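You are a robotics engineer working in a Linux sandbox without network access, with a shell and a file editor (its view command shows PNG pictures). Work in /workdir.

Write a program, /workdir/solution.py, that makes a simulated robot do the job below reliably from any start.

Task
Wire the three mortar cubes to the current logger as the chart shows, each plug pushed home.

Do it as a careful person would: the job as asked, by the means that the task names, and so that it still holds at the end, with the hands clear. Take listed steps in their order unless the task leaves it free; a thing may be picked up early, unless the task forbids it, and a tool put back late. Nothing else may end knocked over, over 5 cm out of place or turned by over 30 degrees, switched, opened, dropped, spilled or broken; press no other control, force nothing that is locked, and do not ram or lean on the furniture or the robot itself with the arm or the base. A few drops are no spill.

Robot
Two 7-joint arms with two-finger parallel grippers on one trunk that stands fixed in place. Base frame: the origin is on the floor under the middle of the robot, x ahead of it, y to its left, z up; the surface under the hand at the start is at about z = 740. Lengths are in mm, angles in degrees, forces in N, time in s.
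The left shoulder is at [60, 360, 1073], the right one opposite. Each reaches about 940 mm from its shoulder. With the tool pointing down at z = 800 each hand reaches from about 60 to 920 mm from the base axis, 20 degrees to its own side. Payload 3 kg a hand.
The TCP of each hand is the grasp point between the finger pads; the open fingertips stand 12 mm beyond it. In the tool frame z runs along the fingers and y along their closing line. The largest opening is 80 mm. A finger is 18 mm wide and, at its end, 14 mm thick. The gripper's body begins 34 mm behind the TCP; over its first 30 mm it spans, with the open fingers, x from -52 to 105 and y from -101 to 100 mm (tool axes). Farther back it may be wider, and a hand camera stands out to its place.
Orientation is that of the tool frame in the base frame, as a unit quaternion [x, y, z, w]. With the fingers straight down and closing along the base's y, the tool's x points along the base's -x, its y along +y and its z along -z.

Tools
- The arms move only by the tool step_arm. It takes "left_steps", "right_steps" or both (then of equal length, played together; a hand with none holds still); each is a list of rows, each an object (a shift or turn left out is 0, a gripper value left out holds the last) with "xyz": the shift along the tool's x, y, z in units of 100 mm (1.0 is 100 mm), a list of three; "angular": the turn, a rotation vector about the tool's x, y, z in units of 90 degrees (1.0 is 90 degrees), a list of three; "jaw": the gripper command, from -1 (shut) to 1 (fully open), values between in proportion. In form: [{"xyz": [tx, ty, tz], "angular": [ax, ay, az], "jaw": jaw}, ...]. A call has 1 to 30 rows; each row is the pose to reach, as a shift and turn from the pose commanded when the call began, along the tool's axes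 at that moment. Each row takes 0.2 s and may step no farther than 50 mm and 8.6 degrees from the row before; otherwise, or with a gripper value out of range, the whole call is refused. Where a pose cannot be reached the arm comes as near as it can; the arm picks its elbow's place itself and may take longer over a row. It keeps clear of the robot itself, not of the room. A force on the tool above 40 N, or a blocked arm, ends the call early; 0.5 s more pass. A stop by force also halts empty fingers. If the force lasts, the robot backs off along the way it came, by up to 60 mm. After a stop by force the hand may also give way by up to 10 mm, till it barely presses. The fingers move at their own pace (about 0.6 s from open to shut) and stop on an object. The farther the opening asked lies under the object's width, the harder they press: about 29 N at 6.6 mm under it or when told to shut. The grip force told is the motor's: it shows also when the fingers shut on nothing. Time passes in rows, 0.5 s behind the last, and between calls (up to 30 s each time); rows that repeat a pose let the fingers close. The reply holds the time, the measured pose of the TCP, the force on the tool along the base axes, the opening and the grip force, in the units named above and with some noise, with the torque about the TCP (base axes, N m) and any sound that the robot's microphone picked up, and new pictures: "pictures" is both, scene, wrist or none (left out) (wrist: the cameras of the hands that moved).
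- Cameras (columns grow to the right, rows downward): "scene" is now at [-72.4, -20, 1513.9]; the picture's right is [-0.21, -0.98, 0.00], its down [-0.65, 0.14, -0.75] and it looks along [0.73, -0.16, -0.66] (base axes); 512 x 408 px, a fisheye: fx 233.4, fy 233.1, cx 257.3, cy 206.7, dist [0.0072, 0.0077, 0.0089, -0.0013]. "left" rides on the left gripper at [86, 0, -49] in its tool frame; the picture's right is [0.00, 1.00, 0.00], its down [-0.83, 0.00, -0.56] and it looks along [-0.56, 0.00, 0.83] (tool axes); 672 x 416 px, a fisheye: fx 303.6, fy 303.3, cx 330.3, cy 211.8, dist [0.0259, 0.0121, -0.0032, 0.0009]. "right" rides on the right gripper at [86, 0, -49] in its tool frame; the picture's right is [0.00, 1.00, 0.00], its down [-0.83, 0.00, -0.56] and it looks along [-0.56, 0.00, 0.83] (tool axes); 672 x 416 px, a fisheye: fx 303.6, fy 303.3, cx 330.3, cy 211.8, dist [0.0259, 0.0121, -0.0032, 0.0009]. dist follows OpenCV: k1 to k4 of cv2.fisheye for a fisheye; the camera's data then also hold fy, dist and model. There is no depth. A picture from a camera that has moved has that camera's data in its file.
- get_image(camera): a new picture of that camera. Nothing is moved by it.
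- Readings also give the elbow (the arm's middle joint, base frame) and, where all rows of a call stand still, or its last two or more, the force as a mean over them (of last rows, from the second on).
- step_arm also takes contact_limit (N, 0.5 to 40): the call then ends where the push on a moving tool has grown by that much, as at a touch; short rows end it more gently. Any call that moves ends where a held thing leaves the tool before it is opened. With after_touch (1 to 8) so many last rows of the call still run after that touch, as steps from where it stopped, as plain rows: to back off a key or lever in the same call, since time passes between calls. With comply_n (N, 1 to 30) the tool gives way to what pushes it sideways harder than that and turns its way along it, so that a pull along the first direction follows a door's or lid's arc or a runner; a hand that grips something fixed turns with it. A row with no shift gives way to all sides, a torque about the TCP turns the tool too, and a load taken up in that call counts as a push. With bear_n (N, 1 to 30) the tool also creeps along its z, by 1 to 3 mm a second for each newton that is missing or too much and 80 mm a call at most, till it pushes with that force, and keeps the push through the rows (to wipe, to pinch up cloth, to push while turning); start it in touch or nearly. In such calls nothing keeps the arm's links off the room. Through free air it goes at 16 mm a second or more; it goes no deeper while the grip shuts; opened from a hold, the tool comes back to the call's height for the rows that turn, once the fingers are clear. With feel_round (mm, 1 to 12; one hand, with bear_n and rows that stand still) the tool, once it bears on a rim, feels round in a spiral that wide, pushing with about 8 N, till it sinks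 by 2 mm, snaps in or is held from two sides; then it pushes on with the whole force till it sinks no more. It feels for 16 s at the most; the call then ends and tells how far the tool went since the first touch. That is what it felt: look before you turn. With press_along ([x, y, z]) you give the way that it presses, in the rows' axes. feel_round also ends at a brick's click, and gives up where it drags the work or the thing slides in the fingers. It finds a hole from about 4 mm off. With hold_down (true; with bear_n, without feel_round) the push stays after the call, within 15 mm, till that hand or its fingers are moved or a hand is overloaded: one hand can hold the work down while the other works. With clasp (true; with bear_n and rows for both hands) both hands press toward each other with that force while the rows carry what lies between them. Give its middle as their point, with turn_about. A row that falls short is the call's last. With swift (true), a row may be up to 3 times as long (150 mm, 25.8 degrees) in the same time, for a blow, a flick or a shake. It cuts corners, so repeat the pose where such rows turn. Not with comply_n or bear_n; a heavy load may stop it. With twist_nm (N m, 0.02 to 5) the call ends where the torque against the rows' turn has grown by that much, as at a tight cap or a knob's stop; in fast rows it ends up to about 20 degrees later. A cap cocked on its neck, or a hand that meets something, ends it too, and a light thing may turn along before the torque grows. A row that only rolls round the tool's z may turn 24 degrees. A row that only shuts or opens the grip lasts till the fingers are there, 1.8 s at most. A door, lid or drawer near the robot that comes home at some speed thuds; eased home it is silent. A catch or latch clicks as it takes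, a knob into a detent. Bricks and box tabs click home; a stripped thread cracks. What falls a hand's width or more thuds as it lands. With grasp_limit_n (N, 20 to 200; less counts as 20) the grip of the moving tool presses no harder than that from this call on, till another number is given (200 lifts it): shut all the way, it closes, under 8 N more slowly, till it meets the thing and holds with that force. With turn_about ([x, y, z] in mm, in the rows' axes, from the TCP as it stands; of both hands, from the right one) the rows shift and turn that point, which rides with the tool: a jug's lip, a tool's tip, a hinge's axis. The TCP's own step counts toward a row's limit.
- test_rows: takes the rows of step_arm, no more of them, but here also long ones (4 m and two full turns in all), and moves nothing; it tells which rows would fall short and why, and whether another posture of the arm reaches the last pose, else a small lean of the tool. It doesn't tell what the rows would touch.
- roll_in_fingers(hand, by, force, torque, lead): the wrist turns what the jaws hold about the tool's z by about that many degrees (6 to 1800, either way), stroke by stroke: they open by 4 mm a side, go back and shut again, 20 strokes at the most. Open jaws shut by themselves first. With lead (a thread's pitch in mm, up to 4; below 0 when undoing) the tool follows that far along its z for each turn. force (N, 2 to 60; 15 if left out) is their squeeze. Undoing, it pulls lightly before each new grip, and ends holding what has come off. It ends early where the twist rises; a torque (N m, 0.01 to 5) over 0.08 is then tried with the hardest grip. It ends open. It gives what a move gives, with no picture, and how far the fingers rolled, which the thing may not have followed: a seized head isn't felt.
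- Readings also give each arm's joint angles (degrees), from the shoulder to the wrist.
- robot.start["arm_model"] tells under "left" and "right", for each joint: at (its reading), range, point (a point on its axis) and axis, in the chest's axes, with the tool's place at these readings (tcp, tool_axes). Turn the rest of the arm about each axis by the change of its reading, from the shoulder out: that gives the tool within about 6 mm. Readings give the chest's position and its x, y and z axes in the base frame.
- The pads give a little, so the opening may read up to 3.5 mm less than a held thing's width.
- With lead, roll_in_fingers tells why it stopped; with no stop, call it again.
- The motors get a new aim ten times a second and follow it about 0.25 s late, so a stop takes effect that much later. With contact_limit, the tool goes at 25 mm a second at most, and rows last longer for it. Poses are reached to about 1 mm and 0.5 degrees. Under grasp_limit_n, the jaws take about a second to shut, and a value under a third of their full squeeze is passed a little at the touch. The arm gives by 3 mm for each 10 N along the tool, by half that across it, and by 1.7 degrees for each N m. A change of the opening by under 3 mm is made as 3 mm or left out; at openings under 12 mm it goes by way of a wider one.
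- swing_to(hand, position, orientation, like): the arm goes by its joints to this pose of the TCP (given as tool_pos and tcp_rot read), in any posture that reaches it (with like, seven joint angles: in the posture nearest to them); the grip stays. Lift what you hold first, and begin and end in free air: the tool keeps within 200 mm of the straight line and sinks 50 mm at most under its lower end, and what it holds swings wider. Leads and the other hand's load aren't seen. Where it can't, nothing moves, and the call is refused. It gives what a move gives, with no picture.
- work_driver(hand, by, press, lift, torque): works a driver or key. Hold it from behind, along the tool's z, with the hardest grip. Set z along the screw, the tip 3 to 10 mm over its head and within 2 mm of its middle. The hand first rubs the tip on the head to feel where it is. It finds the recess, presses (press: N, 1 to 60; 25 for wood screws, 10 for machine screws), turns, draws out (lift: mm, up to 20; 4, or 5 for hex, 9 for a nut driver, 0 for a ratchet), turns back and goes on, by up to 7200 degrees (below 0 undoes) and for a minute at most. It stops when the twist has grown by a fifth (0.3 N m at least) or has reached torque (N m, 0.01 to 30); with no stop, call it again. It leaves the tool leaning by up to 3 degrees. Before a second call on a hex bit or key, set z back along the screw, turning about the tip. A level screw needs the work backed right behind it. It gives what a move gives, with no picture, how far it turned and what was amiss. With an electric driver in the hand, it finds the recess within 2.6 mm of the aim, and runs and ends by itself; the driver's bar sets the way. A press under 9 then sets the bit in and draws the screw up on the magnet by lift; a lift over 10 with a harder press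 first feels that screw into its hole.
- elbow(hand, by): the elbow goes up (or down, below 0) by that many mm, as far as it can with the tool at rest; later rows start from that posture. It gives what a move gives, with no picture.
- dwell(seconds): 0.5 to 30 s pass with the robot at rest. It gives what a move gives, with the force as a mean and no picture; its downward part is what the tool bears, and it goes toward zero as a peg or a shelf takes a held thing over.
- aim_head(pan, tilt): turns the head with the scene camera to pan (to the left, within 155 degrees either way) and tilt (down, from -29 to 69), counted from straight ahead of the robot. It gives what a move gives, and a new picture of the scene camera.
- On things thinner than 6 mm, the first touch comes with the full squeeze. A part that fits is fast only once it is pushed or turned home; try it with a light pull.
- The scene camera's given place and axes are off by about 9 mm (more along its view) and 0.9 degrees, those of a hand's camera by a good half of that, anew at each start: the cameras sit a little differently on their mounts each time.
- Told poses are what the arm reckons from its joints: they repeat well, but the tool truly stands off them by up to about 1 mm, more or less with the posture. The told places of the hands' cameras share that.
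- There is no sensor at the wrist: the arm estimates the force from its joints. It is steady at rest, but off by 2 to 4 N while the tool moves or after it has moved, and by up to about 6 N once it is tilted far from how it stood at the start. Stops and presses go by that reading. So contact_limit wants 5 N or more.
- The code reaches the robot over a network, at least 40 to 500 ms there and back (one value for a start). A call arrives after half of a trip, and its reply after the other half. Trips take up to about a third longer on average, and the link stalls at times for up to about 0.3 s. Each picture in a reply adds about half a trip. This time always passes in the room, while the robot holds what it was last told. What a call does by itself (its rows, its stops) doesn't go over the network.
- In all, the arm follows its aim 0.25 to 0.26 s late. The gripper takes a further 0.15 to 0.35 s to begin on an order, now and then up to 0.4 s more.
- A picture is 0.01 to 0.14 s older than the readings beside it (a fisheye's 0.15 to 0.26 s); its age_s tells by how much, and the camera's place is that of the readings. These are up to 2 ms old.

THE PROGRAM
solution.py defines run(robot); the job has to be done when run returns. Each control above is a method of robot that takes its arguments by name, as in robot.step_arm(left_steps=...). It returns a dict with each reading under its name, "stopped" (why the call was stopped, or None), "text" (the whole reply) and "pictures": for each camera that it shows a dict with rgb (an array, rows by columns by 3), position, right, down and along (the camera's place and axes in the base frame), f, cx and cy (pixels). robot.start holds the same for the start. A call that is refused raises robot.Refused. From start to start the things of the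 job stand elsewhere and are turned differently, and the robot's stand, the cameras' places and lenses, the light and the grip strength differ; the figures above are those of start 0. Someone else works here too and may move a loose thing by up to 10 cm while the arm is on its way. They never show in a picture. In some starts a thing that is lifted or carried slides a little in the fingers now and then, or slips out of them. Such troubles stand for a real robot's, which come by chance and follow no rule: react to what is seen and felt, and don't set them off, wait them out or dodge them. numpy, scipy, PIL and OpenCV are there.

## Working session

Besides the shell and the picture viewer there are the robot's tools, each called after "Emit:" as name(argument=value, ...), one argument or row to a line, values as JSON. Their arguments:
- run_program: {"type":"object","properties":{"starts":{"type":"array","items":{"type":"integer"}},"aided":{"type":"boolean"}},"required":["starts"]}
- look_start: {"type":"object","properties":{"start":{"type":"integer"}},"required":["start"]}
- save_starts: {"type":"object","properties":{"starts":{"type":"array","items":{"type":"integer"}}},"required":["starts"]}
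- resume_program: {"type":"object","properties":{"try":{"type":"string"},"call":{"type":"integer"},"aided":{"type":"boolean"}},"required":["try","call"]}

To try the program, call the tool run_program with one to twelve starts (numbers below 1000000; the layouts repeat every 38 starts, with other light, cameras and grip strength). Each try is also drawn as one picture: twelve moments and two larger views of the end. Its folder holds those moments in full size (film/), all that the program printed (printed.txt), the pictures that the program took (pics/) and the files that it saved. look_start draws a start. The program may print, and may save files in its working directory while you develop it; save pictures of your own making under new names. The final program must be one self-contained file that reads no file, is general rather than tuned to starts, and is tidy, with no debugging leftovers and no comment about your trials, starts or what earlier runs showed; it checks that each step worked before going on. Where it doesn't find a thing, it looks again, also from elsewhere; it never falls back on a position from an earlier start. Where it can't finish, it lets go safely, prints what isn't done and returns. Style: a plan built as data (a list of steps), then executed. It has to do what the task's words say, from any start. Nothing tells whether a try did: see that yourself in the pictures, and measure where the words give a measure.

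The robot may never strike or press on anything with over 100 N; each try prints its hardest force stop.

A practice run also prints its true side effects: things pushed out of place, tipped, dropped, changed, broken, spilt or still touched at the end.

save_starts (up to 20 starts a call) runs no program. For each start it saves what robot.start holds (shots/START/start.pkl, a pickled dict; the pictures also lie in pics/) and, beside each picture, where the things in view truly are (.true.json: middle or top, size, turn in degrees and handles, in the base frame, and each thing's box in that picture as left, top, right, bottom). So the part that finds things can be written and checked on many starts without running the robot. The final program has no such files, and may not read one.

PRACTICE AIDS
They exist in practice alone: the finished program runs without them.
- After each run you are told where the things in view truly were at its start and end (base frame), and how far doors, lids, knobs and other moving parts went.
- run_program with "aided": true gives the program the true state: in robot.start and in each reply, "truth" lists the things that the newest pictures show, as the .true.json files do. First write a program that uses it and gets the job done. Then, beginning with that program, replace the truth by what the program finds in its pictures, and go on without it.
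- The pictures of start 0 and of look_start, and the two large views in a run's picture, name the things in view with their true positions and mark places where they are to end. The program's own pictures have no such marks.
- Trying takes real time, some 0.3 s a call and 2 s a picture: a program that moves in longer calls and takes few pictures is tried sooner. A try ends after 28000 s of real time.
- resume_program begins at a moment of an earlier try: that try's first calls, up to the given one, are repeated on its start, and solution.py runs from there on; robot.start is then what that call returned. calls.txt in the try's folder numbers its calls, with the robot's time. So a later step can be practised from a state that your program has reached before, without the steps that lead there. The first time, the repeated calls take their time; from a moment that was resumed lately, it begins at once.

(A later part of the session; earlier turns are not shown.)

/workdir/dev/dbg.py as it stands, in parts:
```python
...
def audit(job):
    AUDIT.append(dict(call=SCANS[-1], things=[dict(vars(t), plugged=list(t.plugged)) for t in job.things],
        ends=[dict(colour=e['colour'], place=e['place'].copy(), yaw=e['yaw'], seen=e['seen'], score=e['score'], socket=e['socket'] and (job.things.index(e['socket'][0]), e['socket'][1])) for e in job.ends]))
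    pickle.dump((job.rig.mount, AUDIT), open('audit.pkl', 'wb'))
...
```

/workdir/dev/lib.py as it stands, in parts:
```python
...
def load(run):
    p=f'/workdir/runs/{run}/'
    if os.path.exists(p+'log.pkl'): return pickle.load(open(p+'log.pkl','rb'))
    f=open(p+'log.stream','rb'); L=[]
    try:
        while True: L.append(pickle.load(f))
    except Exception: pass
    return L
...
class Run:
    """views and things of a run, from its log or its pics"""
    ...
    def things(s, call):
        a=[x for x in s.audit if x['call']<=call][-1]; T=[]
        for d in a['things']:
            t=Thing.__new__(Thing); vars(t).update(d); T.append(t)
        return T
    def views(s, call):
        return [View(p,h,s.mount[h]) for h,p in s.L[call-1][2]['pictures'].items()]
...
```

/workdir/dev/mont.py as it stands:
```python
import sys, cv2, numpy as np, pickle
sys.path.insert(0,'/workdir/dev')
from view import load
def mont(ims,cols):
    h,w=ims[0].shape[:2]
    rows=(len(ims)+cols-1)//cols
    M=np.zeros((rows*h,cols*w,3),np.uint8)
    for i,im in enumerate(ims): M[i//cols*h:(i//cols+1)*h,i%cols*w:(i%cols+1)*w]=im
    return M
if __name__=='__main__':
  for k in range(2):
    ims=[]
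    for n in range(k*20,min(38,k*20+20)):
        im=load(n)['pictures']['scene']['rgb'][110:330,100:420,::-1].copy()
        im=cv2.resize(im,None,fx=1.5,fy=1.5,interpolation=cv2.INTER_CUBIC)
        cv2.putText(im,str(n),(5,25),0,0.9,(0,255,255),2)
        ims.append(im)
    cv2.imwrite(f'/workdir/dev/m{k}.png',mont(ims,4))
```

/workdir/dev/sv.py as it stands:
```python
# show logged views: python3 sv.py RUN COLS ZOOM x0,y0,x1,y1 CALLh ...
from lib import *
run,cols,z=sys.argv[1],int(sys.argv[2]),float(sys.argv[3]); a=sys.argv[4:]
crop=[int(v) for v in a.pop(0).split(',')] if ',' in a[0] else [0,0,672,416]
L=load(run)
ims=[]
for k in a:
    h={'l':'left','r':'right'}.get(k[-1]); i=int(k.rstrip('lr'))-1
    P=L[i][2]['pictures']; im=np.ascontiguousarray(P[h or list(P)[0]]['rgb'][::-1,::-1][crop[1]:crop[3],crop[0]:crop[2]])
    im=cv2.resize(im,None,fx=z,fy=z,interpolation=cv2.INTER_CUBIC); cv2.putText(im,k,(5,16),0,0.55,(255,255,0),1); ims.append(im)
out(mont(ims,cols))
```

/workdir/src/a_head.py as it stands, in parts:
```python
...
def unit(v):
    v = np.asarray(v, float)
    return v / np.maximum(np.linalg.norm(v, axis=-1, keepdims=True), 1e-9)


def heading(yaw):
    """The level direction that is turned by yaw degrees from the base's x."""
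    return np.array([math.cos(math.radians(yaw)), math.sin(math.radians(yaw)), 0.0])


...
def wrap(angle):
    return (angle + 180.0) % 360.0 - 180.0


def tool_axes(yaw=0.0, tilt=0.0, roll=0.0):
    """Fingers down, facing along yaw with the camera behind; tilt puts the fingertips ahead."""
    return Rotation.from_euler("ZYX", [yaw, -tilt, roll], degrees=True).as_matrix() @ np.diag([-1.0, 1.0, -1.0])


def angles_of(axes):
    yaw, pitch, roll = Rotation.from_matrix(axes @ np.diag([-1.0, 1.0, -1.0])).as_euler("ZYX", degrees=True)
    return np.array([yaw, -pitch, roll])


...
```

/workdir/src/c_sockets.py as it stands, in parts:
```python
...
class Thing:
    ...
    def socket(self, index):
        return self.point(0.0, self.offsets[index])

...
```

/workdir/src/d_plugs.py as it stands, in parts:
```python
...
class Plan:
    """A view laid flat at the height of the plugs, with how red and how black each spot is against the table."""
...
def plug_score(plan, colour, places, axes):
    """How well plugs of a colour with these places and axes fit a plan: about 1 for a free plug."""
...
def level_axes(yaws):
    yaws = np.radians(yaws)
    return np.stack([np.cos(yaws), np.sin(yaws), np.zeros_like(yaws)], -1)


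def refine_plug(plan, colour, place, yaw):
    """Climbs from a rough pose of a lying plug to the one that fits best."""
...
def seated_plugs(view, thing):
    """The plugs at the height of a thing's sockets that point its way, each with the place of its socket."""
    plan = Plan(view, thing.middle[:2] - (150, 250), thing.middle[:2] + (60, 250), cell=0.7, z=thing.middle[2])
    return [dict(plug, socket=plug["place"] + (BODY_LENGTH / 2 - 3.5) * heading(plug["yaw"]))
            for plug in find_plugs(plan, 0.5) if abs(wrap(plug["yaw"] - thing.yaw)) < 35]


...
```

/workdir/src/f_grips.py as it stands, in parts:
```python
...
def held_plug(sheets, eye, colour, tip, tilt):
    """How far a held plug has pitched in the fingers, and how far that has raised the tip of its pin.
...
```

Emit:
resume_program(
  try="017_start7",
  call=552,
)

```text
start 7: the program ran to its end; ended at 1393 s after 6 calls; force stops 0; side effects: lg plug1b is still touched; lg black lead1 is still touched; picture: runs/021_start7/film.png
truly, at the start (base frame, mm): red lead middle [502.0, 194.0, 742.0]; red plug middle [525.0, 2.0, 746.0], turned 14.0 degrees; red plug middle [564.0, 11.0, 746.0], turned 13.0 degrees; black lead middle [677.0, 182.0, 742.0]; black plug middle [606.0, 2.0, 746.0], turned -15.0 degrees; black plug middle [644.0, -9.0, 746.0], turned -15.0 degrees; red lead middle [730.0, 153.0, 743.0]; red plug middle [719.0, -30.0, 746.0], turned -14.0 degrees; red plug middle [757.0, -40.0, 746.0], turned -13.0 degrees; black lead middle [437.0, -222.0, 638.0]; black plug middle [519.0, -127.0, 746.0], turned 139.0 degrees; black plug middle [541.0, -157.0, 746.0], turned 141.0 degrees; red lead middle [639.0, -412.0, 742.0]; red plug middle [597.0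, -223.0, 746.0], turned 7.0 degrees; red plug middle [636.0, -218.0, 746.0], turned 7.0 degrees; black lead middle [723.0, -324.0, 742.0]
truly, at the end (base frame, mm): red lead middle [502.0, 194.0, 742.0]; red plug middle [525.0, 2.0, 746.0], turned 13.0 degrees; red plug middle [564.0, 10.0, 746.0], turned -6.0 degrees; black lead middle [662.0, 52.0, 758.0]; black plug middle [802.0, 252.0, 800.0], turned -78.0 degrees; black plug middle [805.0, -102.0, 780.0], turned 80.0 degrees; red lead middle [671.0, -14.0, 756.0]; red plug middle [805.0, -152.0, 780.0], turned -90.0 degrees; red plug middle [805.0, 152.0, 800.0], turned 90.0 degrees; black lead middle [646.0, -159.0, 754.0]; black plug middle [805.0, -8.0, 780.0], turned -89.0 degrees; black plug middle [805.0, -329.0, 800.0], turned 88.0 degrees; red lead middle [637.0, -143.0, 757.0]; red plug middle [805.0, 36.0, 780.0], turned -81.0 degrees; red plug middle [805.0, -285.0, 800.0], turned -89.0 degrees; black lead middle [690.0, -17.0, 756.0]
17 [559.7, 28.1, 757.7] 17.3 0.5 [-0.2, -1.3, -2.6] None
14 [559.7, 28.1, 757.6] 14.4 0.0 [-0.2, -1.5, -2.7] None
11 [559.7, 28.1, 757.6] 12.5 4.9 [-0.2, -1.3, -2.7] None
8 [559.7, 28.2, 757.7] 11.2 16.9 [-0.2, -1.1, -2.3] None
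5 [559.8, 28.3, 757.7] 10.7 23.8 [-0.1, -0.9, -1.9] None
0 [559.7, 28.1, 757.7] 9.9 40.9 [-0.2, -1.1, -2.3] None
```

```bash
cd /workdir; cat > solution.py <<'E'
def run(robot):
    r = robot.step_arm(left_steps=[{"jaw": w / 40 - 1} for w in (17, 14, 14, 11, 11, 8, 8, 5, 5, 0, 0)], pictures="none")
    print(r["t"], r["left_tool_pos"], r["left_gripper_width"], r["left_grip_force"], r["left_contact_force"], str(r["stopped"])[:90])
E
```

```text
(no output)
```

Emit:
resume_program(
  try="017_start7",
  call=552,
)

```text
start 7: the program ran to its end; ended at 1388 s after 1 calls; force stops 0; side effects: lg plug1b is still touched; lg black lead1 is still touched; picture: runs/022_start7/film.png
truly, at the start (base frame, mm): red lead middle [502.0, 194.0, 742.0]; red plug middle [525.0, 2.0, 746.0], turned 14.0 degrees; red plug middle [564.0, 11.0, 746.0], turned 13.0 degrees; black lead middle [677.0, 182.0, 742.0]; black plug middle [606.0, 2.0, 746.0], turned -15.0 degrees; black plug middle [644.0, -9.0, 746.0], turned -15.0 degrees; red lead middle [730.0, 153.0, 743.0]; red plug middle [719.0, -30.0, 746.0], turned -14.0 degrees; red plug middle [757.0, -40.0, 746.0], turned -13.0 degrees; black lead middle [437.0, -222.0, 638.0]; black plug middle [519.0, -127.0, 746.0], turned 139.0 degrees; black plug middle [541.0, -157.0, 746.0], turned 141.0 degrees; red lead middle [639.0, -412.0, 742.0]; red plug middle [597.0, -223.0, 746.0], turned 7.0 degrees; red plug middle [636.0, -218.0, 746.0], turned 7.0 degrees; black lead middle [723.0, -324.0, 742.0]
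truly, at the end (base frame, mm): red lead middle [502.0, 193.0, 742.0]; red plug middle [525.0, 2.0, 746.0], turned 13.0 degrees; red plug middle [564.0, 9.0, 746.0], turned 17.0 degrees; black lead middle [663.0, 53.0, 757.0]; black plug middle [802.0, 252.0, 800.0], turned -79.0 degrees; black plug middle [805.0, -102.0, 780.0], turned 84.0 degrees; red lead middle [671.0, -14.0, 756.0]; red plug middle [805.0, -152.0, 780.0], turned -90.0 degrees; red plug middle [805.0, 152.0, 800.0], turned 90.0 degrees; black lead middle [646.0, -159.0, 754.0]; black plug middle [805.0, -8.0, 780.0], turned -89.0 degrees; black plug middle [805.0, -329.0, 800.0], turned 88.0 degrees; red lead middle [637.0, -143.0, 757.0]; red plug middle [805.0, 36.0, 780.0], turned -78.0 degrees; red plug middle [805.0, -285.0, 800.0], turned -89.0 degrees; black lead middle [690.0, -17.0, 756.0]
1387.8 [559.7, 28.1, 757.9] 9.9 40.3 [-0.3, -1.3, -2.5] None
```

```bash
cd /workdir/dev; cat > verdict.py <<'E'
# from the last truths of aided runs: depth of each plug against the others of its thing
from lib import *
for run in sys.argv[1:]:
    R=Run(run); T0=R.things(R.audit[0]['call']); T=R.things(10**6)
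    plugs={}
    for n,kw,r in R.L[-14:]:
        for t in r.get('truth') or []:
            if 'plug' in t['name']:
                c=np.array(t['centre'])
                k=min(((np.linalg.norm(th.socket(i)-6*heading(th.yaw)-c),j,i) for j,th in enumerate(T) for i in range(len(th.offsets))))
                if k[0]<20: plugs[k[1:]]=(c,t['name'][0])
    s=''
    for j,th in enumerate(T):
        d=[ (plugs[j,i][0]-th.socket(i))@heading(th.yaw) if (j,i) in plugs else np.nan for i in range(len(th.offsets))]
        ok=all(plugs[j,i][1]=='rb'[i%2] for i in range(len(th.offsets)) if (j,i) in plugs)
        s+=f" {th.name[-1] if j else 'L'}{np.array(d)}{'' if ok else 'COLOUR'} mv{np.linalg.norm(th.middle-T0[j].middle):.0f}/{th.yaw-T0[j].yaw:.0f}"
    print(run,s)
E
python3 verdict.py 017_start{0,2,7,11,12,13,14,15,19}; for s in 0 2 7 11 13 14 15 19; do grep "  check" ../runs/017_start$s/notes.txt | tail -12 | sed -E 's/.*(\[.*\]) ring (.).*/\1\2/' | tr '\n' ' '; echo; done; python3 sum.py 017_start14 017_start15 017_start19
```

```text
017_start0  L[-6.7  nan -6.3 -6.2 -6.   nan] mv21/-1 A[-7.6 -7.3] mv52/-2 B[-7.6 -7.8] mv17/4 C[-6.3 -6.3] mv40/-3
017_start2  L[-4.7 -4.5 -4.4 -4.2 -4.   nan] mv30/1 A[-6.  -5.8] mv59/0 B[-4.9  nan] mv13/-5 C[-5.1 -4.9] mv52/3
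017_start7  L[-4.5 -4.5 -4.6 -4.6 -4.7  nan] mv21/-1 A[-5.5 -3.6] mv5/1 B[-6.2  nan] mv43/8 C[-4.7 -4.3] mv44/-4
017_start11  L[-6.9  nan -6.5 -6.3 -6.1 -5.9] mv2/0 A[-8.9 -8.5] mv29/1 B[-8.1 -7.8] mv22/-1 C[-8.8  nan] mv63/-17
017_start12  L[-5.4 -4.4 -4.2 -4.1 -3.9  nan] mv28/6 A[-5.8 -5.7] mv4/-2 B[-7. nan] mv29/13 C[-5.2 -5.3] mv1/0
017_start13  L[-6.4 -5.5 -7.5 -6.6 -5.7  nan] mv26/-4 A[-7.8 -7.8] mv43/-5 B[-8.6  nan] mv32/0 C[-9.7 -9.3] mv35/7
017_start14  L[-5.6 -5.5 -5.4 -5.4 -5.3  nan] mv25/6 A[-7.2 -7.6] mv45/-2 B[-9.2  nan] mv39/-6 C[-8.2 -7.9] mv58/-0
017_start15  L[-7.2  nan -8.2 -8.4 -6.3 -6.4] mv14/3 A[-9.6 -9. ] mv35/-4 B[-8.2 -8.1] mv6/-3 C[-6.7  nan] mv2/0
017_start19  L[-5.8 -5.8 -5.9 -5.9 -5.9  nan] mv22/2 A[-6.1 -6.6] mv62/-2 B[-6.8  nan] mv3/-1 C[-7.1 -6.9] mv80/30
[-0.5]T [-0.2]T [0.2]T [-0.3]T [0.5]T [0.3]T [0.3]T [0.6]T [0.1]T [0.1]T [0.5]T [-0.3]T 
[-0.5]T [0.2]T [-0.5]T [-0.4]T [0.5]T [0.8]T [0.4]T [-0.1]T [-0.3]T [-0.]T [0.3]T [-1.]T 
[0.2]T [-0.6]T [-0.1]T [-0.2]T [0.4]T [0.3]T [-0.2]T [0.6]T [0.4]T [1.2]T [0.2]T [-0.1]T 
[0.3]T [-0.2]T [-0.4]T [-0.9]T [0.4]T [0.8]T [0.9]T [1.4]T [0.4]T [1.]T [1.3]T [2.3]T 
[-0.5]T [-0.]T [-0.1]T [-0.2]T [0.5]T [0.3]T [0.6]T [0.6]T [1.3]T [1.5]T [1.3]T [0.6]T 
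[0.4]T [-0.4]T [-0.6]T [0.9]T [-0.7]T [0.3]T [0.6]T [1.6]T [1.7]T [1.5]T [1.3]T [0.7]T 
[0.1]T [-0.4]T [0.4]T [0.3]T [0.1]T [-0.5]T [1.5]T [1.6]T [1.]T [0.9]T [0.8]T [0.2]T 
[-0.5]T [0.2]T [0.1]T [-0.5]T [0.3]T [0.4]T [-0.4]T [0.1]T [0.3]T [0.2]T [0.3]T [0.]T 
== 017_start14
35s c14 b10>C1 (554,-121,35) plug/r 0.0 h4/-4 F15 S53 r S3 L! r
137s c54 b11>L1 (517,-65,28) plug/l 0.0 h-8/3 F14 S12 L! r
217s c83 r3>B0 (550,128,-36) plug/l 0.0 h0/0 F17 S37 r S2 L! r
317s c122 r2>L4 (521,88,-29) plug/l 0.0 h-2/1 F13 S35! r
399s c153 b6>B1 (692,18,66) rake/l 0.09
428s c166 b6>B1 (667,29,72) move/l 0.47 touch0.4 w14.8 <a plug could not be taken>
467s c181 b6>B1 (664,27,90) plug/l 0.45 h0/0 F11 S4 L!
546s c210 b7>L5 (742,16,85) rake/l 0.04
576s c223 b7>L5 (678,18,109) plug/r 0.0 h0/0 F12 S7!
652s c253 r4>L2 (688,133,-101) plug/l 0.0 h-2/1 F12 S6!
720s c280 r5>A0 (733,118,-140) rake/l 0.04
751s c293 r5>A0 (666,116,-157) move/l 0.14 lay
809s c313 r5>A0 (589,-59,-151) plug/l 0.0 h2/0 F51 S15! r
902s c343 b8>A1 (652,56,-83) plug/l 0.46 h-4/1 F18!
966s c365 b9>L3 (611,46,-78) cable/l 0.06 lay
1012s c383 b9>L3 (568,15,-81) plug/l 0.0 h-2/0 F15 S4!
1091s c411 r1>C0 (649,-92,77) move/l 0.71 lay
1146s c433 r1>C0 (582,-49,108) plug/r 0.0 h0/-0 F14 S5 L! r
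1224s c463 r0>L0 (620,-58,89) plug/l 0.0 h-3/2 F12 S2 L! r r r r
== 017_start15
34s c14 r4>L4 (640,62,-72) rake/l 0.06
61s c27 r4>L4 (592,64,-105) plug/l 0.0 h0/1 F15! S19 r
134s c53 r5>B0 (679,74,-83) rake/l 0.06
164s c66 r5>B0 (602,69,-118) plug/l 0.03 h0/1 F12 S6 L! r
241s c97 b6>L1 (633,-48,110) rake/l 0.15
276s c113 b6>L1 (589,-47,110) plug/r 0.0. h-2/-0 F19!
338s c135 b7>C1 (674,-33,114) rake/l 0.09
374s c151 b7>C1 (618,-29,131) move/l 0.9 lay
432s c174 b7>C1 (557,73,120) plug/r 0.04 touch6.5 w21.7 <a plug could not be taken>
461s c187 b7>C1 (555,73,126) plug/r 0.34 h0/-0 F8 S7 L!
544s c215 b10>L3 (612,161,-94) rake/l 0.2
571s c228 b10>L3 (591,160,-90) plug/l 0.0 h-6/3 F13 S4!
639s c255 b11>A1 (644,152,-140) rake/l 0.06
668s c268 b11>A1 (587,144,-159) plug/l 0.0 h-4/2 F17 S29! r
745s c297 r1>C0 (602,-112,106) plug/r 0.0. h0/-0 F12 S1 L L!
817s c327 r0>L0 (558,-129,100) plug/r 0.09. h3/-2 F19!
879s c349 r2>A0 (533,186,-86) cable/l 0.25 lay
924s c367 r2>A0 (527,118,-85) plug/l 0.0 h4/-1 F12 r S7 L! r
1009s c400 r3>L2 (462,185,-106) plug/l 0.0 h0/0 F15!
1070s c421 b8>L5 (512,6,72) plug/r 0.0... h0/-1 F13 S1 L!
1144s c452 b9>B1 (469,27,32) plug/l 0.0 h-3/2 F13 S1 L! r r r r
== 017_start19
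33s c14 r1>A0 (473,107,-52) plug/l 0.0 h0/-1 F19 S57 r S2 L! r
133s c54 r0>L2 (437,76,-30) plug/l 0.0 h2/-2 F15 S1 L! r
205s c86 b10>B1 (600,-136,104) rake/l 0.06
238s c102 b10>B1 (571,-135,104) plug/r 0.0 h0/-0 F11 S3 L!
313s c132 b11>L5 (652,-121,64) rake/l 0.06
347s c148 b11>L5 (577,-116,104) plug/r 0.0 h0/-1 F15 S10 L! r
412s c177 r4>L4 (596,20,-120) rake/l 0.18
437s c190 r4>L4 (556,15,-112) rake/l 0.09
461s c203 r4>L4 (538,14,-114) plug/l 3.52 touch11.5 w22.3 <a plug could not be taken>
488s c216 r4>L4 (538,15,-117) move/r 3.22 touch0.9 w21.1 <a plug could not be taken>
525s c234 r4>L4 (537,12,-114) move/r 1.09 lay
572s c256 r4>L4 (505,-43,-87) plug/l 0.0 h4/-3 F11 S3 L!
640s c285 r5>B0 (636,2,-121) rake/l 0.06
668s c298 r5>B0 (558,-3,-107) rake/l 0.18
694s c311 r5>B0 (543,-7,-102) plug/l 0.56 h0/-0 F13 r S3 L! r
774s c345 r2>C0 (564,-202,81) plug/r 0.0 h-6/2 F26 S6! r
836s c373 r3>L0 (524,-190,68) plug/r 0.08 h2/-1 F14 S1 L!
905s c401 b7>A1 (507,38,-90) plug/l 0.64 h0/-1 F21!
963s c422 b6>L3 (479,40,-70) cable/l 0.25 lay
1003s c440 b6>L3 (442,9,-66) plug/l 0.03 h0/-1 F13 S2 L!
1068s c468 b8>C1 (449,-84,115) plug/r 0.09 h2/-3 F12 S3 L r S4 L r r S5 L! r
1176s c516 b9>L1 (501,-126,139) plug/r 0.0 h-4/1 F13 S1 L! r r r r
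```

```bash
cd /workdir/dev; python3 - <<'E'
from lib import *
import pickle
for s in (0,2,4,7,11,12,13,14,15,19):
    m,A=pickle.load(open(f'/workdir/runs/017_start{s}/audit.pkl','rb'))
    o=''
    for a,b in zip(A[0]['things'],A[-1]['things']):
        d=60 if a['is_logger'] else 75
        o+=f" {(b['middle']+d*heading(b['yaw'])-a['middle']-d*heading(a['yaw']))[:2].round()} {a['yaw']:.0f}>{b['yaw']:.0f} |"
    print(s,o)
E
sed -n '/call 468$/,/call 516$/p' ../runs/017_start19/notes.txt; grep "refound cube C\|^things" ../runs/017_start19/notes.txt ../runs/017_start11/notes.txt
```

```text
0  [21.  0.] 1>-0 | [51.  9.] 1>-0 | [16. -1.] -3>0 | [38.  8.] 3>0 |
2  [ 28. -10.] -1>-0 | [59.  7.] -1>-0 | [11. -0.] 3>-2 | [52.  3.] -3>-0 |
4  [1. 0.] -0>-0 | [23. -4.] 0>1 | [  36. -129.] 2>6 | [3. 0.] 0>-0 |
7  [21. -2.] 1>0 | [5. 1.] 11>12 | [ 37. -12.] -8>0 | [43.  6.] 3>-0 |
11  [2. 1.] -0>-0 | [28. 10.] 9>10 | [22. -2.] 0>-0 | [42. 22.] 1>-16 |
12  [28.  6.] -7>-1 | [2. 1.] 2>-0 | [  5. -12.] -6>7 | [1. 1.] 0>0 |
13  [26.  1.] 4>0 | [41.  7.] 5>0 | [32. -3.] 0>0 | [30. -8.] -8>-1 |
14  [25. -1.] -6>-0 | [45. -1.] 3>1 | [39. -2.] 5>-0 | [57. 10.] -0>-0 |
15  [14.  4.] 5>8 | [33.  6.] 3>-1 | [4. 1.] 3>-0 | [1. 1.] 0>0 |
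19  [22. -0.] -2>0 | [ 60. -17.] -6>-9 | [ 3. -1.] 1>-0 | [ 30. -40.] -31>-0 |
plug black 8 [448.8 -83.6] 115 seen True -> cube C 1 t 1068.1 call 468
 inspect 0.76 off [0.4 1.2 0. ] 1.5
 choice plug right cost 0.27 trouble 0.09 tilt 10.0 yaw 116 along -1
 hover 0.87 [-2.   2.5  0. ] -1.5
 touch 0.9 rise 0.0 opening 17.0 width 10.2
 lined up {1} [0.9 0.5 0. ] -31.3 w 10.2 F [ 1.5 -0.8  1.4] side False
 held 1.5 -2.7 call 480
 feel 4 [12.8 -1.1  0.5] 0.7 None [5.8, -3.3, 0.3] [0.8 0.8 1. ] 10.2 : it sank and bears  call 482
  wiggle [ 0.   0.1 -0.3] [1.1 0.3 7.7]
 shove width 1.6 went [ 3.5 -0.4 -0.8] of 165 snap False backed True call 488
  latch [ 18.6 -23.1  -2.1] [ 0.4 -3.8 -2.2] [-25.4   1.6   0.8] snap False None
 slid 9.1 home False clean True
  label cube C 0.79 -23.3 was -31.3
 refound cube C [ 702.8 -273.   800. ] -23.3 moved [ -8.9 -20.1   0. ] looks 1 set()
  check cube C 0 [0.5] ring True home True call 493
  check cube C 1 [8.] ring False home False call 493
 shove width 1.2 went [ 4.5 -2.1 -0.6] of 165 snap False backed True call 497
  latch [ 20.9 -24.5  -0.4] [-1.5 -0.6 -4.4] [-20.8  -2.3   0. ] snap False None
  label cube C 0.83 -13.3 was -23.3
 refound cube C [ 701.5 -296.8  800. ] -13.3 moved [-11.4 -19.5   0. ] looks 1 set()
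  label cube C 0.8 -13.3 was -13.3
 refound cube C [ 704.  -297.4  800. ] -13.3 moved [ 2.5 -0.6  0. ] looks 1 set()
  check cube C 0 [0.4] ring True home True call 503
  check cube C 1 [7.6] ring True home False call 503
 shove width 1.6 went [ 5.4 -3.4 -1.5] of 165 snap False backed True call 507
  latch [ 27.5 -25.4   0.5] [-0.5 -2.9 -2.6] [-17.7  -4.2  -0.1] snap True None
  label cube C 0.77 -0.3 was -13.3
 refound cube C [ 713.5 -319.   800. ] -0.3 moved [ -7.6 -17.5   0. ] looks 1 set()
plug black 9 [ 501.3 -125.6] 139 seen True -> the logger 1 t 1176.1 call 516
../runs/017_start19/notes.txt:things [(([688.8, -24.8, 780. ]), -2.3), (([644.4, 333.4, 800. ]), -6.4), (([709.1, 194.4, 800. ]), 0.8), (([ 692. , -241.6,  800. ]), -30.5)]
../runs/017_start19/notes.txt: refound cube C [ 703.1 -248.8  800. ] -31.3 moved [-1.2  0.1  0. ] looks 1 {1}
../runs/017_start19/notes.txt: refound cube C [ 702.8 -273.   800. ] -23.3 moved [ -8.9 -20.1   0. ] looks 1 set()
../runs/017_start19/notes.txt: refound cube C [ 701.5 -296.8  800. ] -13.3 moved [-11.4 -19.5   0. ] looks 1 set()
../runs/017_start19/notes.txt: refound cube C [ 704.  -297.4  800. ] -13.3 moved [ 2.5 -0.6  0. ] looks 1 set()
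../runs/017_start19/notes.txt: refound cube C [ 713.5 -319.   800. ] -0.3 moved [ -7.6 -17.5   0. ] looks 1 set()
../runs/017_start19/notes.txt: refound cube C [ 712. -319.  800.] -0.3 moved [-1.5  0.   0. ] looks 1 set()
../runs/017_start11/notes.txt:things [(([709.7,  18.6, 780. ]), -0.3), (([679. , 359.1, 800. ]), 9.4), (([690.6, 243.6, 800. ]), 0.3), (([ 656.6, -217. ,  800. ]), 0.9)]
../runs/017_start11/notes.txt: refound cube C [ 706.1 -213.2  800. ] 5.3 moved [2.3 4.3 0. ] looks 1 {0}
../runs/017_start11/notes.txt: refound cube C [ 707.6 -207.6  800. ] 2.8 moved [1.  5.5 0. ] looks 1 {0}
../runs/017_start11/notes.txt: refound cube C [ 709.6 -204.   800. ] -0.2 moved [-1.7  3.8  0. ] looks 1 set()
../runs/017_start11/notes.txt: refound cube C [ 701.6 -172.6  800. ] -16.2 moved [-8.  31.4  0. ] looks 1 set()
```

```bash
cd /workdir/dev; grep -c "  check" ../runs/017_*/notes.txt | tr '\n' ' '; grep "  check.*\[\] " ../runs/017_*/notes.txt | cut -c9-; cat > t41.py <<'E'
from lib import *
def hang(view, thing, index):
    socket = thing.socket(index)
    plan = Plan(view, socket[:2] - (110, 80), socket[:2] + (40, 80), cell=0.7, z=socket[2])
    colour = COLOURS[index % 2]
    poses = [(socket - (out + 11.5) * heading(thing.yaw + turn) + aside * heading(thing.yaw + 90), thing.yaw + turn)
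             for out in range(-4, 22, 2) for turn in (-10, -5, 0, 5, 10) for aside in range(-4, 5)]
    places, yaws = (np.array(c) for c in zip(*poses))
    scores = plug_score(plan, colour, places, level_axes(yaws))
    plug = refine_plug(plan, colour, *poses[int(np.argmax(scores))])
    off = (plug["place"] + 11.5 * heading(plug["yaw"]) - socket) @ tool_axes(thing.yaw)
    return round(plug["score"], 2), off[:2], round(wrap(plug["yaw"] - thing.yaw))
if __name__ == '__main__':
  for run, calls, ac in (('017_start12', (117, 124, 126, 143, 162), 124), ('017_start4', (159, 163, 166, 173, 188, 231), 164)):
    R = Run(run); B = R.things(ac)[2]
    for c in calls:
        if 'pictures' not in R.L[c-1][2]: continue
        for v in R.views(c):
            print(run, c, v.hand, (v.position - B.socket(1)).round(), 'black', hang(v, B, 1), 'red(free)', hang(v, B, 0)[0], [(round(p['score'],2)) for p in seated_plugs(v, B) if np.linalg.norm(p['socket']-B.socket(1))<25])
E
python3 t41.py
```

```text
../runs/017_start0/notes.txt:16 ../runs/017_start11/notes.txt:14 ../runs/017_start12/notes.txt:34 ../runs/017_start13/notes.txt:42 ../runs/017_start14/notes.txt:14 ../runs/017_start15/notes.txt:14 ../runs/017_start19/notes.txt:19 ../runs/017_start2/notes.txt:21 ../runs/017_start4/notes.txt:32 ../runs/017_start7/notes.txt:18 017_start12/notes.txt:  check cube B 1 [] ring True home False call 117
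017_start13/notes.txt:  check the logger 5 [] ring True home False call 599
017_start4/notes.txt:  check cube B 1 [] ring True home False call 159
017_start12 117 left [-184.   46.  156.] black (0.62, array([8.6, 0.2]), -1) red(free) -0.71 [0.62]
017_start12 124 right [-281. -354.  279.] black (0.7, array([10., -2.]), 2) red(free) -0.94 [0.7]
017_start12 124 left [-278.  -35.  270.] black (-1.5, array([ 6.4, -9. ]), -24) red(free) -1.5 []
017_start12 126 left [-177. -108.  271.] black (0.72, array([15.7, -1.5]), 0) red(free) -1.45 [0.75]
017_start12 143 right [-281. -355.  279.] black (0.74, array([ 9.1, -0.6]), 2) red(free) -0.94 [0.74]
017_start12 143 left [-277.  -36.  271.] black (-1.5, array([ 6.4, -9. ]), -24) red(free) -1.5 []
017_start12 162 right [-281. -355.  279.] black (0.71, array([ 9.1, -2.4]), 2) red(free) -0.96 [0.71]
017_start12 162 left [-277.  -36.  270.] black (-1.5, array([ 6.4, -9. ]), -24) red(free) -1.5 []
017_start4 159 left [-191.   49.  151.] black (0.54, array([10.3,  0.4]), -2) red(free) -0.81 []
017_start4 163 right [-173. -354.  270.] black (0.95, array([13.7, -2.5]), 2) red(free) -1.22 [0.95]
017_start4 163 left [-172.  -31.  265.] black (0.77, array([16.8, -0.6]), -1) red(free) -1.33 [0.75]
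017_start4 166 left [-36.  -6. 166.] black (0.95, array([11.4, -0.4]), -2) red(free) -1.26 [0.94]
017_start4 173 right [-132. -285.  271.] black (0.97, array([13.4, -2.2]), 0) red(free) -1.23 [0.97]
017_start4 173 left [-132.   40.  265.] black (0.91, array([12.3, -0.4]), -2) red(free) -1.11 [0.92]
017_start4 188 right [-132. -284.  271.] black (0.97, array([13.2, -0.8]), 1) red(free) -1.23 [0.97]
017_start4 188 left [-132.   40.  264.] black (0.92, array([12. ,  1.3]), -2) red(free) -1.1 [0.92]
017_start4 231 right [-172. -354.  271.] black (0.94, array([14.3, -2.4]), 2) red(free) -1.24 [0.93]
017_start4 231 left [-172.  -31.  264.] black (0.83, array([16. , -0.6]), -1) red(free) -1.27 [0.84]
```

```bash
cd /workdir/dev; sed -n '/call 473$/,/call 639$/p' ../runs/017_start13/notes.txt | grep -v "  check\|label" | cut -c1-150; python3 sv.py 017_start13 3 0.95 473l 475 476 562 581 591 599 605 641
```

```text
plug black 10 [681.8  26. ] 136 seen True -> the logger 5 t 1172.6 call 473
 inspect 0.87 off [-0.6 -0.2  0. ] 0.0
 choice move left cost 1.6 trouble 0.64 tilt 10.0 yaw -13 along -4
 hover 0.75 [-1.5  1.4  0. ] -1.0
 touch -0.8 rise 3.8 opening 32.0 width 10.1
 lay down [595.8   0.9 745.5] 137 1.28
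  tug [681.9  23.  822.5] [-0.8 -0.7  0.8] to [681.4  22.5 885. ] call 481
  tug [681.5  23.1 844.8] [-1.2 -0.2 -1.9] to [681.4  22.5 885. ] call 482
  tug [682.   22.8 870.5] [-2.  -1.2 -0.8] to [681.4  22.5 885. ] call 483
  tug [681.5  22.9 875. ] [ 0.1 -0.1 -1.6] to [681.4  22.5 885. ] call 484
  tug [681.   22.2 879. ] [ 0.4 -1.5  0.2] to [681.4  22.5 885. ] call 485
SETBACK a cable was caught call 491
plug black 10 [671.1  37.5] 174 seen True -> the logger 5 t 1219.1 call 496
 inspect 0.5 off [ 0.6 -0.2  0. ] 3.0
 choice move left cost 2.48 trouble 1.53 tilt 10.0 yaw -3 along -4
 hover 0.64 [-0.3 -0.2  0. ] -1.5
 touch -0.9 rise 3.8 opening 22.0 width 10.3
 lay down [555.8 120.9 745.5] -183 1.64
  tug [674.1  35.9 846.8] [-2.5 -1.5 -0.8] to [673.5  36.9 885. ] call 504
  tug [674.3  35.7 851.3] [-0.2 -2.  -2.1] to [673.5  36.9 885. ] call 505
  tug [674.3  36.4 854.4] [-0.8 -1.3 -2.2] to [673.5  36.9 885. ] call 506
SETBACK a cable was caught call 512
plug black 10 [666.8  38.6] -179 seen True -> the logger 5 t 1261.5 call 517
 inspect 0.65 off [-0.6  0.5  0. ] -3.0
 choice move left cost 2.53 trouble 0.38 tilt 10.0 yaw -2 along -4
 hover 0.71 [ 1.8 -0.4  0. ] 1.0
 touch -1.1 rise 3.8 opening 22.0 width 10.7
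 lay down [555.8 100.9 745.5] -182 1.48
  tug [669.   39.  821.9] [-0.6 -2.8 -1.3] to [668.3  39.6 885. ] call 525
  tug [668.8  38.6 849.3] [-0.3 -2.7 -1.6] to [668.3  39.6 885. ] call 526
  tug [668.1  38.8 855.4] [-0.5 -1.1 -1.4] to [668.3  39.6 885. ] call 527
  tug [668.5  39.2 858.5] [ 0.4 -1.6 -2.9] to [668.3  39.6 885. ] call 528
SETBACK a cable was caught call 534
plug black 10 [664.   46.5] -166 seen True -> the logger 5 t 1305.4 call 539
 inspect 0.55 off [-1.5 -4.3  0. ] -10.5
 choice move left cost 5.15 trouble 1.8 tilt 10.0 yaw 4 along -4
 hover 0.65 [ 3.  -0.7  0. ] 4.5
 touch 2.7 rise 3.8 opening 22.0 width 10.7
 lay down [595.8   0.9 745.5] -146 1.3
  tug [664.5  43.1 840.4] [-1.2 -1.   0.7] to [664.   43.4 885. ] call 547
  tug [664.   42.7 842. ] [ 0.5 -1.5 -1.2] to [664.   43.4 885. ] call 548
  tug [663.7  43.3 843.3] [ 0.8 -3.  -2.1] to [664.   43.4 885. ] call 549
SETBACK a cable was caught call 555
plug black 10 [662.9  57.2] -158 seen True -> the logger 5 t 1347.2 call 560
 inspect 0.75 off [-4.8 -8.8  0. ] -16.5
 choice move left cost 3.06 trouble 2.11 tilt 10.0 yaw 6 along -7
 hover 0.37 [ 8.2 -3.5  0. ] 4.5
 touch 5.4 rise 3.8 opening 22.0 width 11.1
 lay down [595.8   0.9 745.5] -144 1.32
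plug black 10 [593.5  -1.1] -127 seen True -> the logger 5 t 1391.3 call 579
 inspect 0.72 off [-1.5  1.8  0. ] 5.5
 choice plug left cost 0.71 trouble 0.5 tilt 16.0 yaw -122 along -10
 hover 0.64 [-7. -3.  0.] 3.5
 touch -0.7 rise 3.8 opening 22.0 width 10.9
 lined up {5} [0.3 1.5 0. ] 0.5 w 10.8 F [-0.8 -0.1  0.2] side False
 held 3.0 3.2 call 591
 feel 4 [ 4.1  1.6 -7. ] 0.3 None [3.3, 3.1, -7.8] [-5.9 -9.8 -0.6] 10.9  call 593
  wiggle [-0.2  1.1 -1.2] [ 1.6 -9.5  3.3]
 slid -17.1 home False clean False
 refound the logger [761.2  21.5 780. ] 0.0 moved [-0.1 -0.8  0. ] looks 1 {0, 1, 2, 3, 4}
SETBACK a plug has come out of its socket call 599
plug black 10 [697.7 -87.8] -10 seen True -> the logger 5 t 1459.1 call 603
 inspect 0.89 off [0.6 0.1 0. ] 1.5
 choice plug right cost 0.06 trouble 0.0 tilt 10.0 yaw -9 along -4
 hover 0.88 [-2.1 -1.1  0. ] -1.0
 touch 0.2 rise 0.0 opening 22.0 width 10.5
 lined up {5} [ 2.  -0.6  0. ] 0.0 w 10.5 F [ 1.3 -0.1  0.1] side False
 held 12.0 -4.5 call 615
SETBACK a plug has turned in the fingers call 615
 lay down [ 655.8 -139.1  745.5] 0 0.61
 refound the logger [761.4  21.  780. ] 0.4 moved [-1.8  0.1  0. ] looks 1 {0, 1, 2, 3, 4, 5}
 refound cube A [763.3 388.5 800. ] 0.0 moved [1.5 0.  0. ] looks 2 set()
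 refound cube B [763.8 240.7 800. ] 0.3 moved [ 0.5 -2.6  0. ] looks 2 set()
 refound cube C [ 766.1 -244.   800. ] -0.5 moved [3.1 0.5 0. ] looks 1 set()
plug black 10 [ 656.7 -136.5] -34 seen True -> the logger 5 t 1541.7 call 639
```

View /workdir/dev/m0.png

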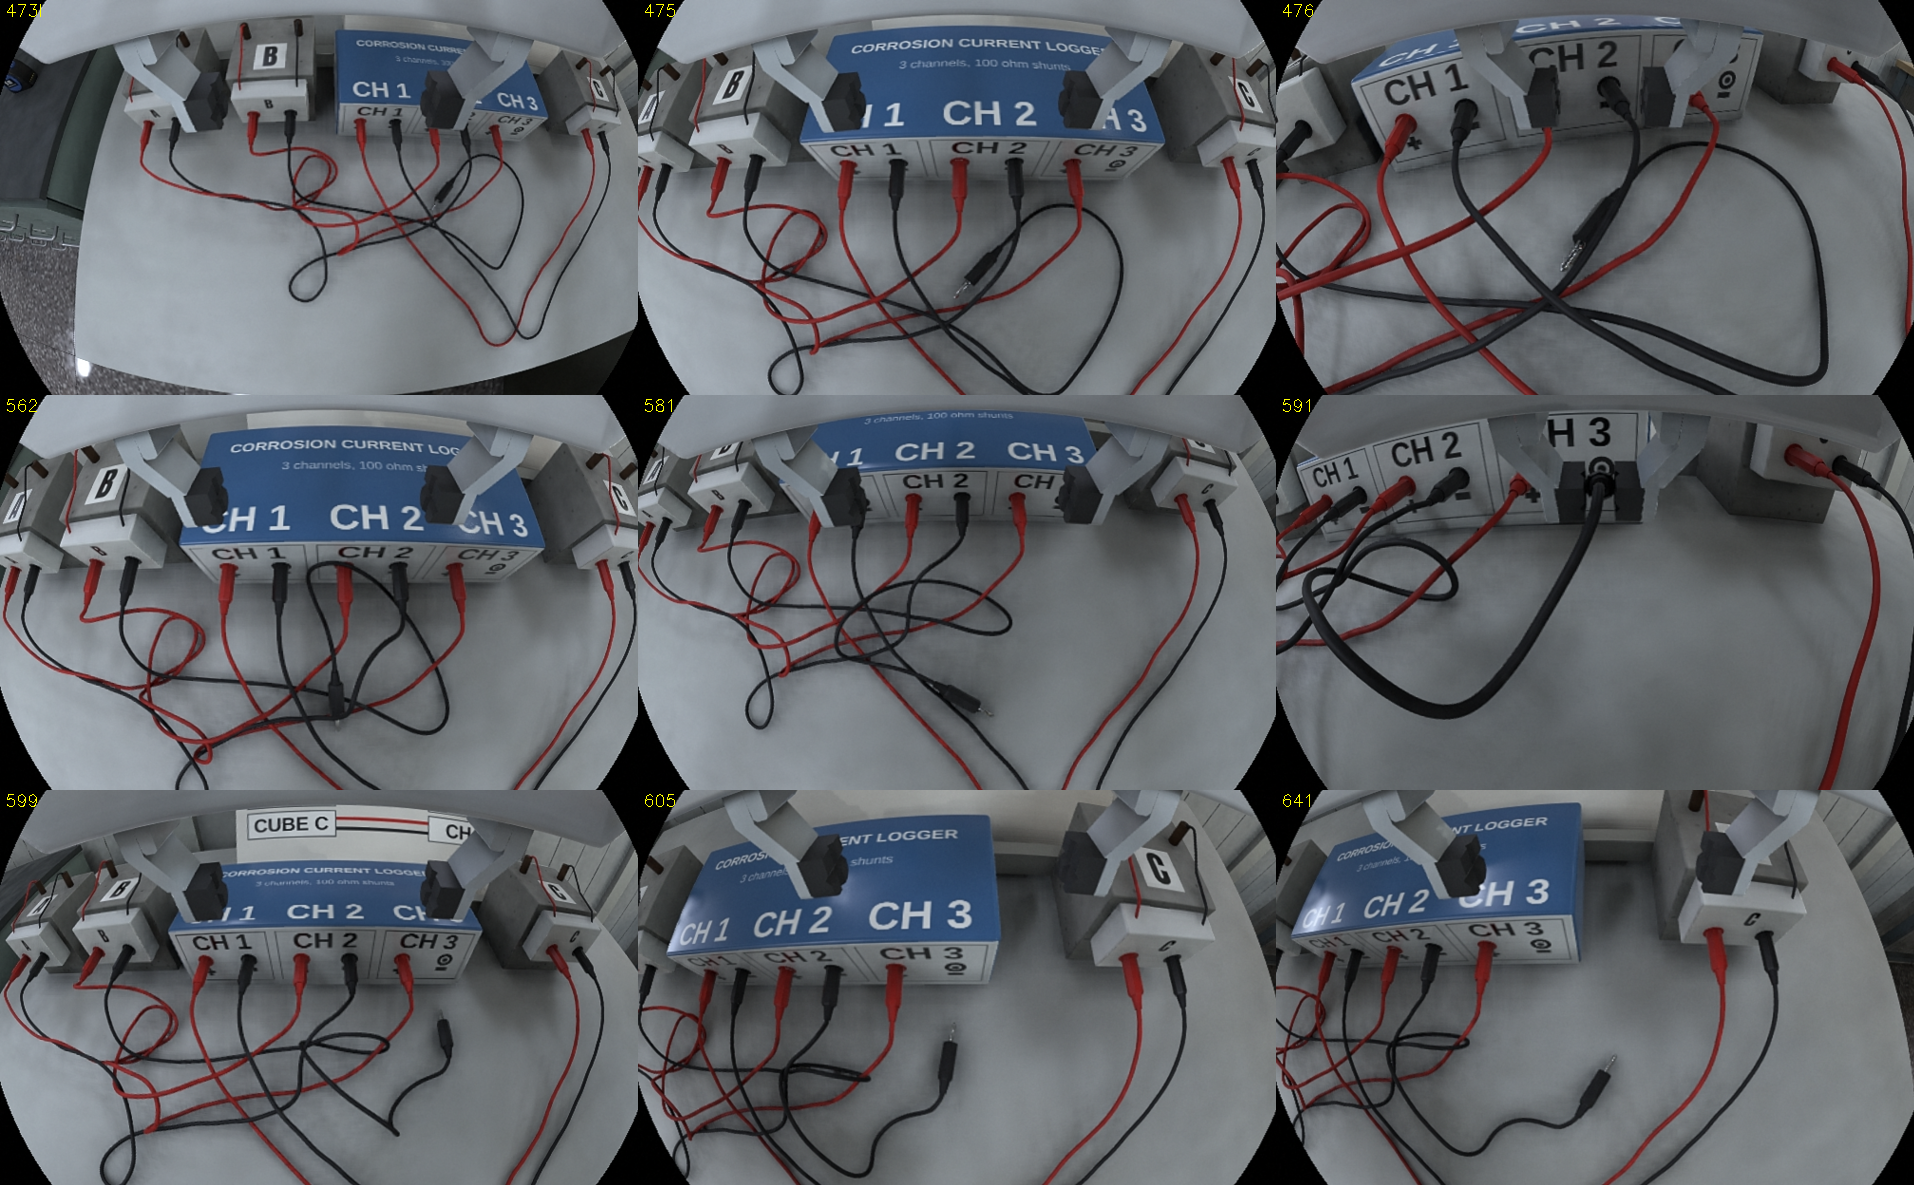

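```bash
cd /workdir/dev; cat > t42.py <<'E'
from lib import *
rows=[]
for run in sorted(glob.glob('../runs/017_*')):
    L=load(run.split('/')[-1])
    for f in sorted(glob.glob(run+'/held_*.pkl'),key=lambda f:int(f.split('_')[-1][:-4])):
        c=int(f.split('_')[-1][:-4]); sheets,eye,colour,tip,tilt=pickle.load(open(f,'rb'))
        n,kw,r=L[c-1]; hand=list(r['pictures'])[0]
        P=np.array(r[hand+'_tool_pos']); A=Rotation.from_quat(r[hand+'_tcp_rot']).as_matrix()
        ps=[t for t in r['truth'] if 'plug' in t['name'] and np.linalg.norm(np.array(t['centre'])-P)<35]
        if not ps: continue
        cen=np.array(ps[0]['centre']); tails=[np.array(k) for t in r['truth'] if 'lead' in t['name'] for k in t['corners'] if 25<np.linalg.norm(np.array(k)-cen)<38 and np.linalg.norm(np.array(k)-P)<45]
        if not tails: continue
        ax=unit(cen-tails[0]); sign=np.sign(ax[2]) if abs(ax[2])>0.02 else 0
        tp=sign*abs(ps[0]['tilt']-90)
        ax=unit(ax*(1,1,0))*np.cos(np.radians(tp))+UP*np.sin(np.radians(tp))
        err=(cen+24*ax-(P+A@tip))@tool_axes(angles_of(A)[0])*(-1,1,-1)
        rows.append((run[-7:],c,colour,tp,err,r[hand+'_gripper_width'],(sheets,eye,colour,tip,tilt)))
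pickle.dump(rows,open('held_rows.pkl','wb'))
E
python3 t42.py; cat > t43.py <<'E'
from lib import *
rows=pickle.load(open('held_rows.pkl','rb')); print(len(rows)); E=[]
for run,c,col,tp,err,w,a in rows:
    p,r=held_plug(*a); E.append((col=='red',tp,err[2],p,r,err[0],err[1]))
    if abs(tp)>4 or abs(p)>5 or abs(err[2])>2.5: print(run,c,col,'true',tp,err,'est',p,round(r,1),'w',w)
E=np.array(E)
for red in (0,1):
    e=E[E[:,0]==red]; print(red,len(e),'true pitch sd',e[:,1].std().round(1),'z',e[:,2].mean().round(1),e[:,2].std().round(1),'res z',(e[:,2]-e[:,4]).mean().round(1),(e[:,2]-e[:,4]).std().round(1),'res pitch',(e[:,1]-e[:,3]).std().round(1),'along',e[:,5].mean().round(1),e[:,5].std().round(1),'side',e[:,6].std().round(1))
E
python3 t43.py
```

```text
91
_start0 484 red true 7.0 [-17.6  23.3   2.5] est -9.0 1.6 w 10.1
start11 496 black true -1.0 [-0.6  0.8 -0.4] est 6.0 -5.8 w 10.9
start11 551 black true 0 [ 1.6  1.3 -0.7] est 6.0 -5.7 w 10.5
start13 250 black true 0 [1.5 0.3 0.9] est -7.5 4.3 w 10.0
start13 310 red true 0 [ 2.  -0.1  0.6] est 36.0 -25.4 w 10.4
start13 388 black true 0 [-1.1  0.8  0.5] est -7.5 3.9 w 10.3
start13 417 black true 3.0 [-0.  -0.5  1.6] est -10.5 5.8 w 10.4
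start13 445 black true -8.0 [-3.2 -1.  -2.5] est 7.5 -4.5 w 10.3
start14 66 black true 0 [-1.4 -0.7  0.1] est -7.5 3.0 w 10.4
start15 240 black true 0 [-0.5 -0.3  0.1] est -6.0 3.0 w 10.3
start19 357 red true 0.0 [-1.3  0.4 -0.2] est -6.0 2.0 w 10.2
_start2 214 red true -15.0 [-1.1  0.4 -3.9] est 13.5 -4.5 w 10.4
_start4 126 black true 5.0 [0.1 0.8 4.2] est -9.0 4.8 w 10.1
_start4 151 black true -7.0 [-1.9 -0.3 -2.8] est -1.5 -0.4 w 10.1
_start7 436 black true -6.0 [-1.7 -0.  -1.9] est -6.0 1.6 w 10.1
0 38 true pitch sd 2.4 z -0.4 1.2 res z -0.4 2.3 res pitch 5.6 along -1.1 2.1 side 3.4
1 53 true pitch sd 2.6 z -0.1 1.1 res z 0.4 3.7 res pitch 7.3 along -0.5 2.7 side 3.3
```

```bash
cd /workdir/dev; cat > t44.py <<'E'
from lib import *
rows=pickle.load(open('held_rows.pkl','rb')); ims=[]
for run,c,col,tp,err,w,a in rows:
    p,r=held_plug(*a)
    if abs(tp)>4 or abs(p)>5 or abs(err[2])>2.5 or (run,c) in (('start14',26),('start15',39)):
        sh=np.hstack([s[::-1,::-1] for s in a[0]][-3:])*190
        im=cv2.resize(np.clip(sh,0,255).astype(np.uint8),None,fx=3,fy=3,interpolation=cv2.INTER_CUBIC); cv2.putText(im,f"{run[-3:]} {c} t{tp} z{err[2]:.1f} e{p} {r:.1f}",(3,12),0,0.42,(255,255,0),1); ims.append(im)
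out(mont(ims,5))
E
python3 t44.py
```

```text
(no output)
```

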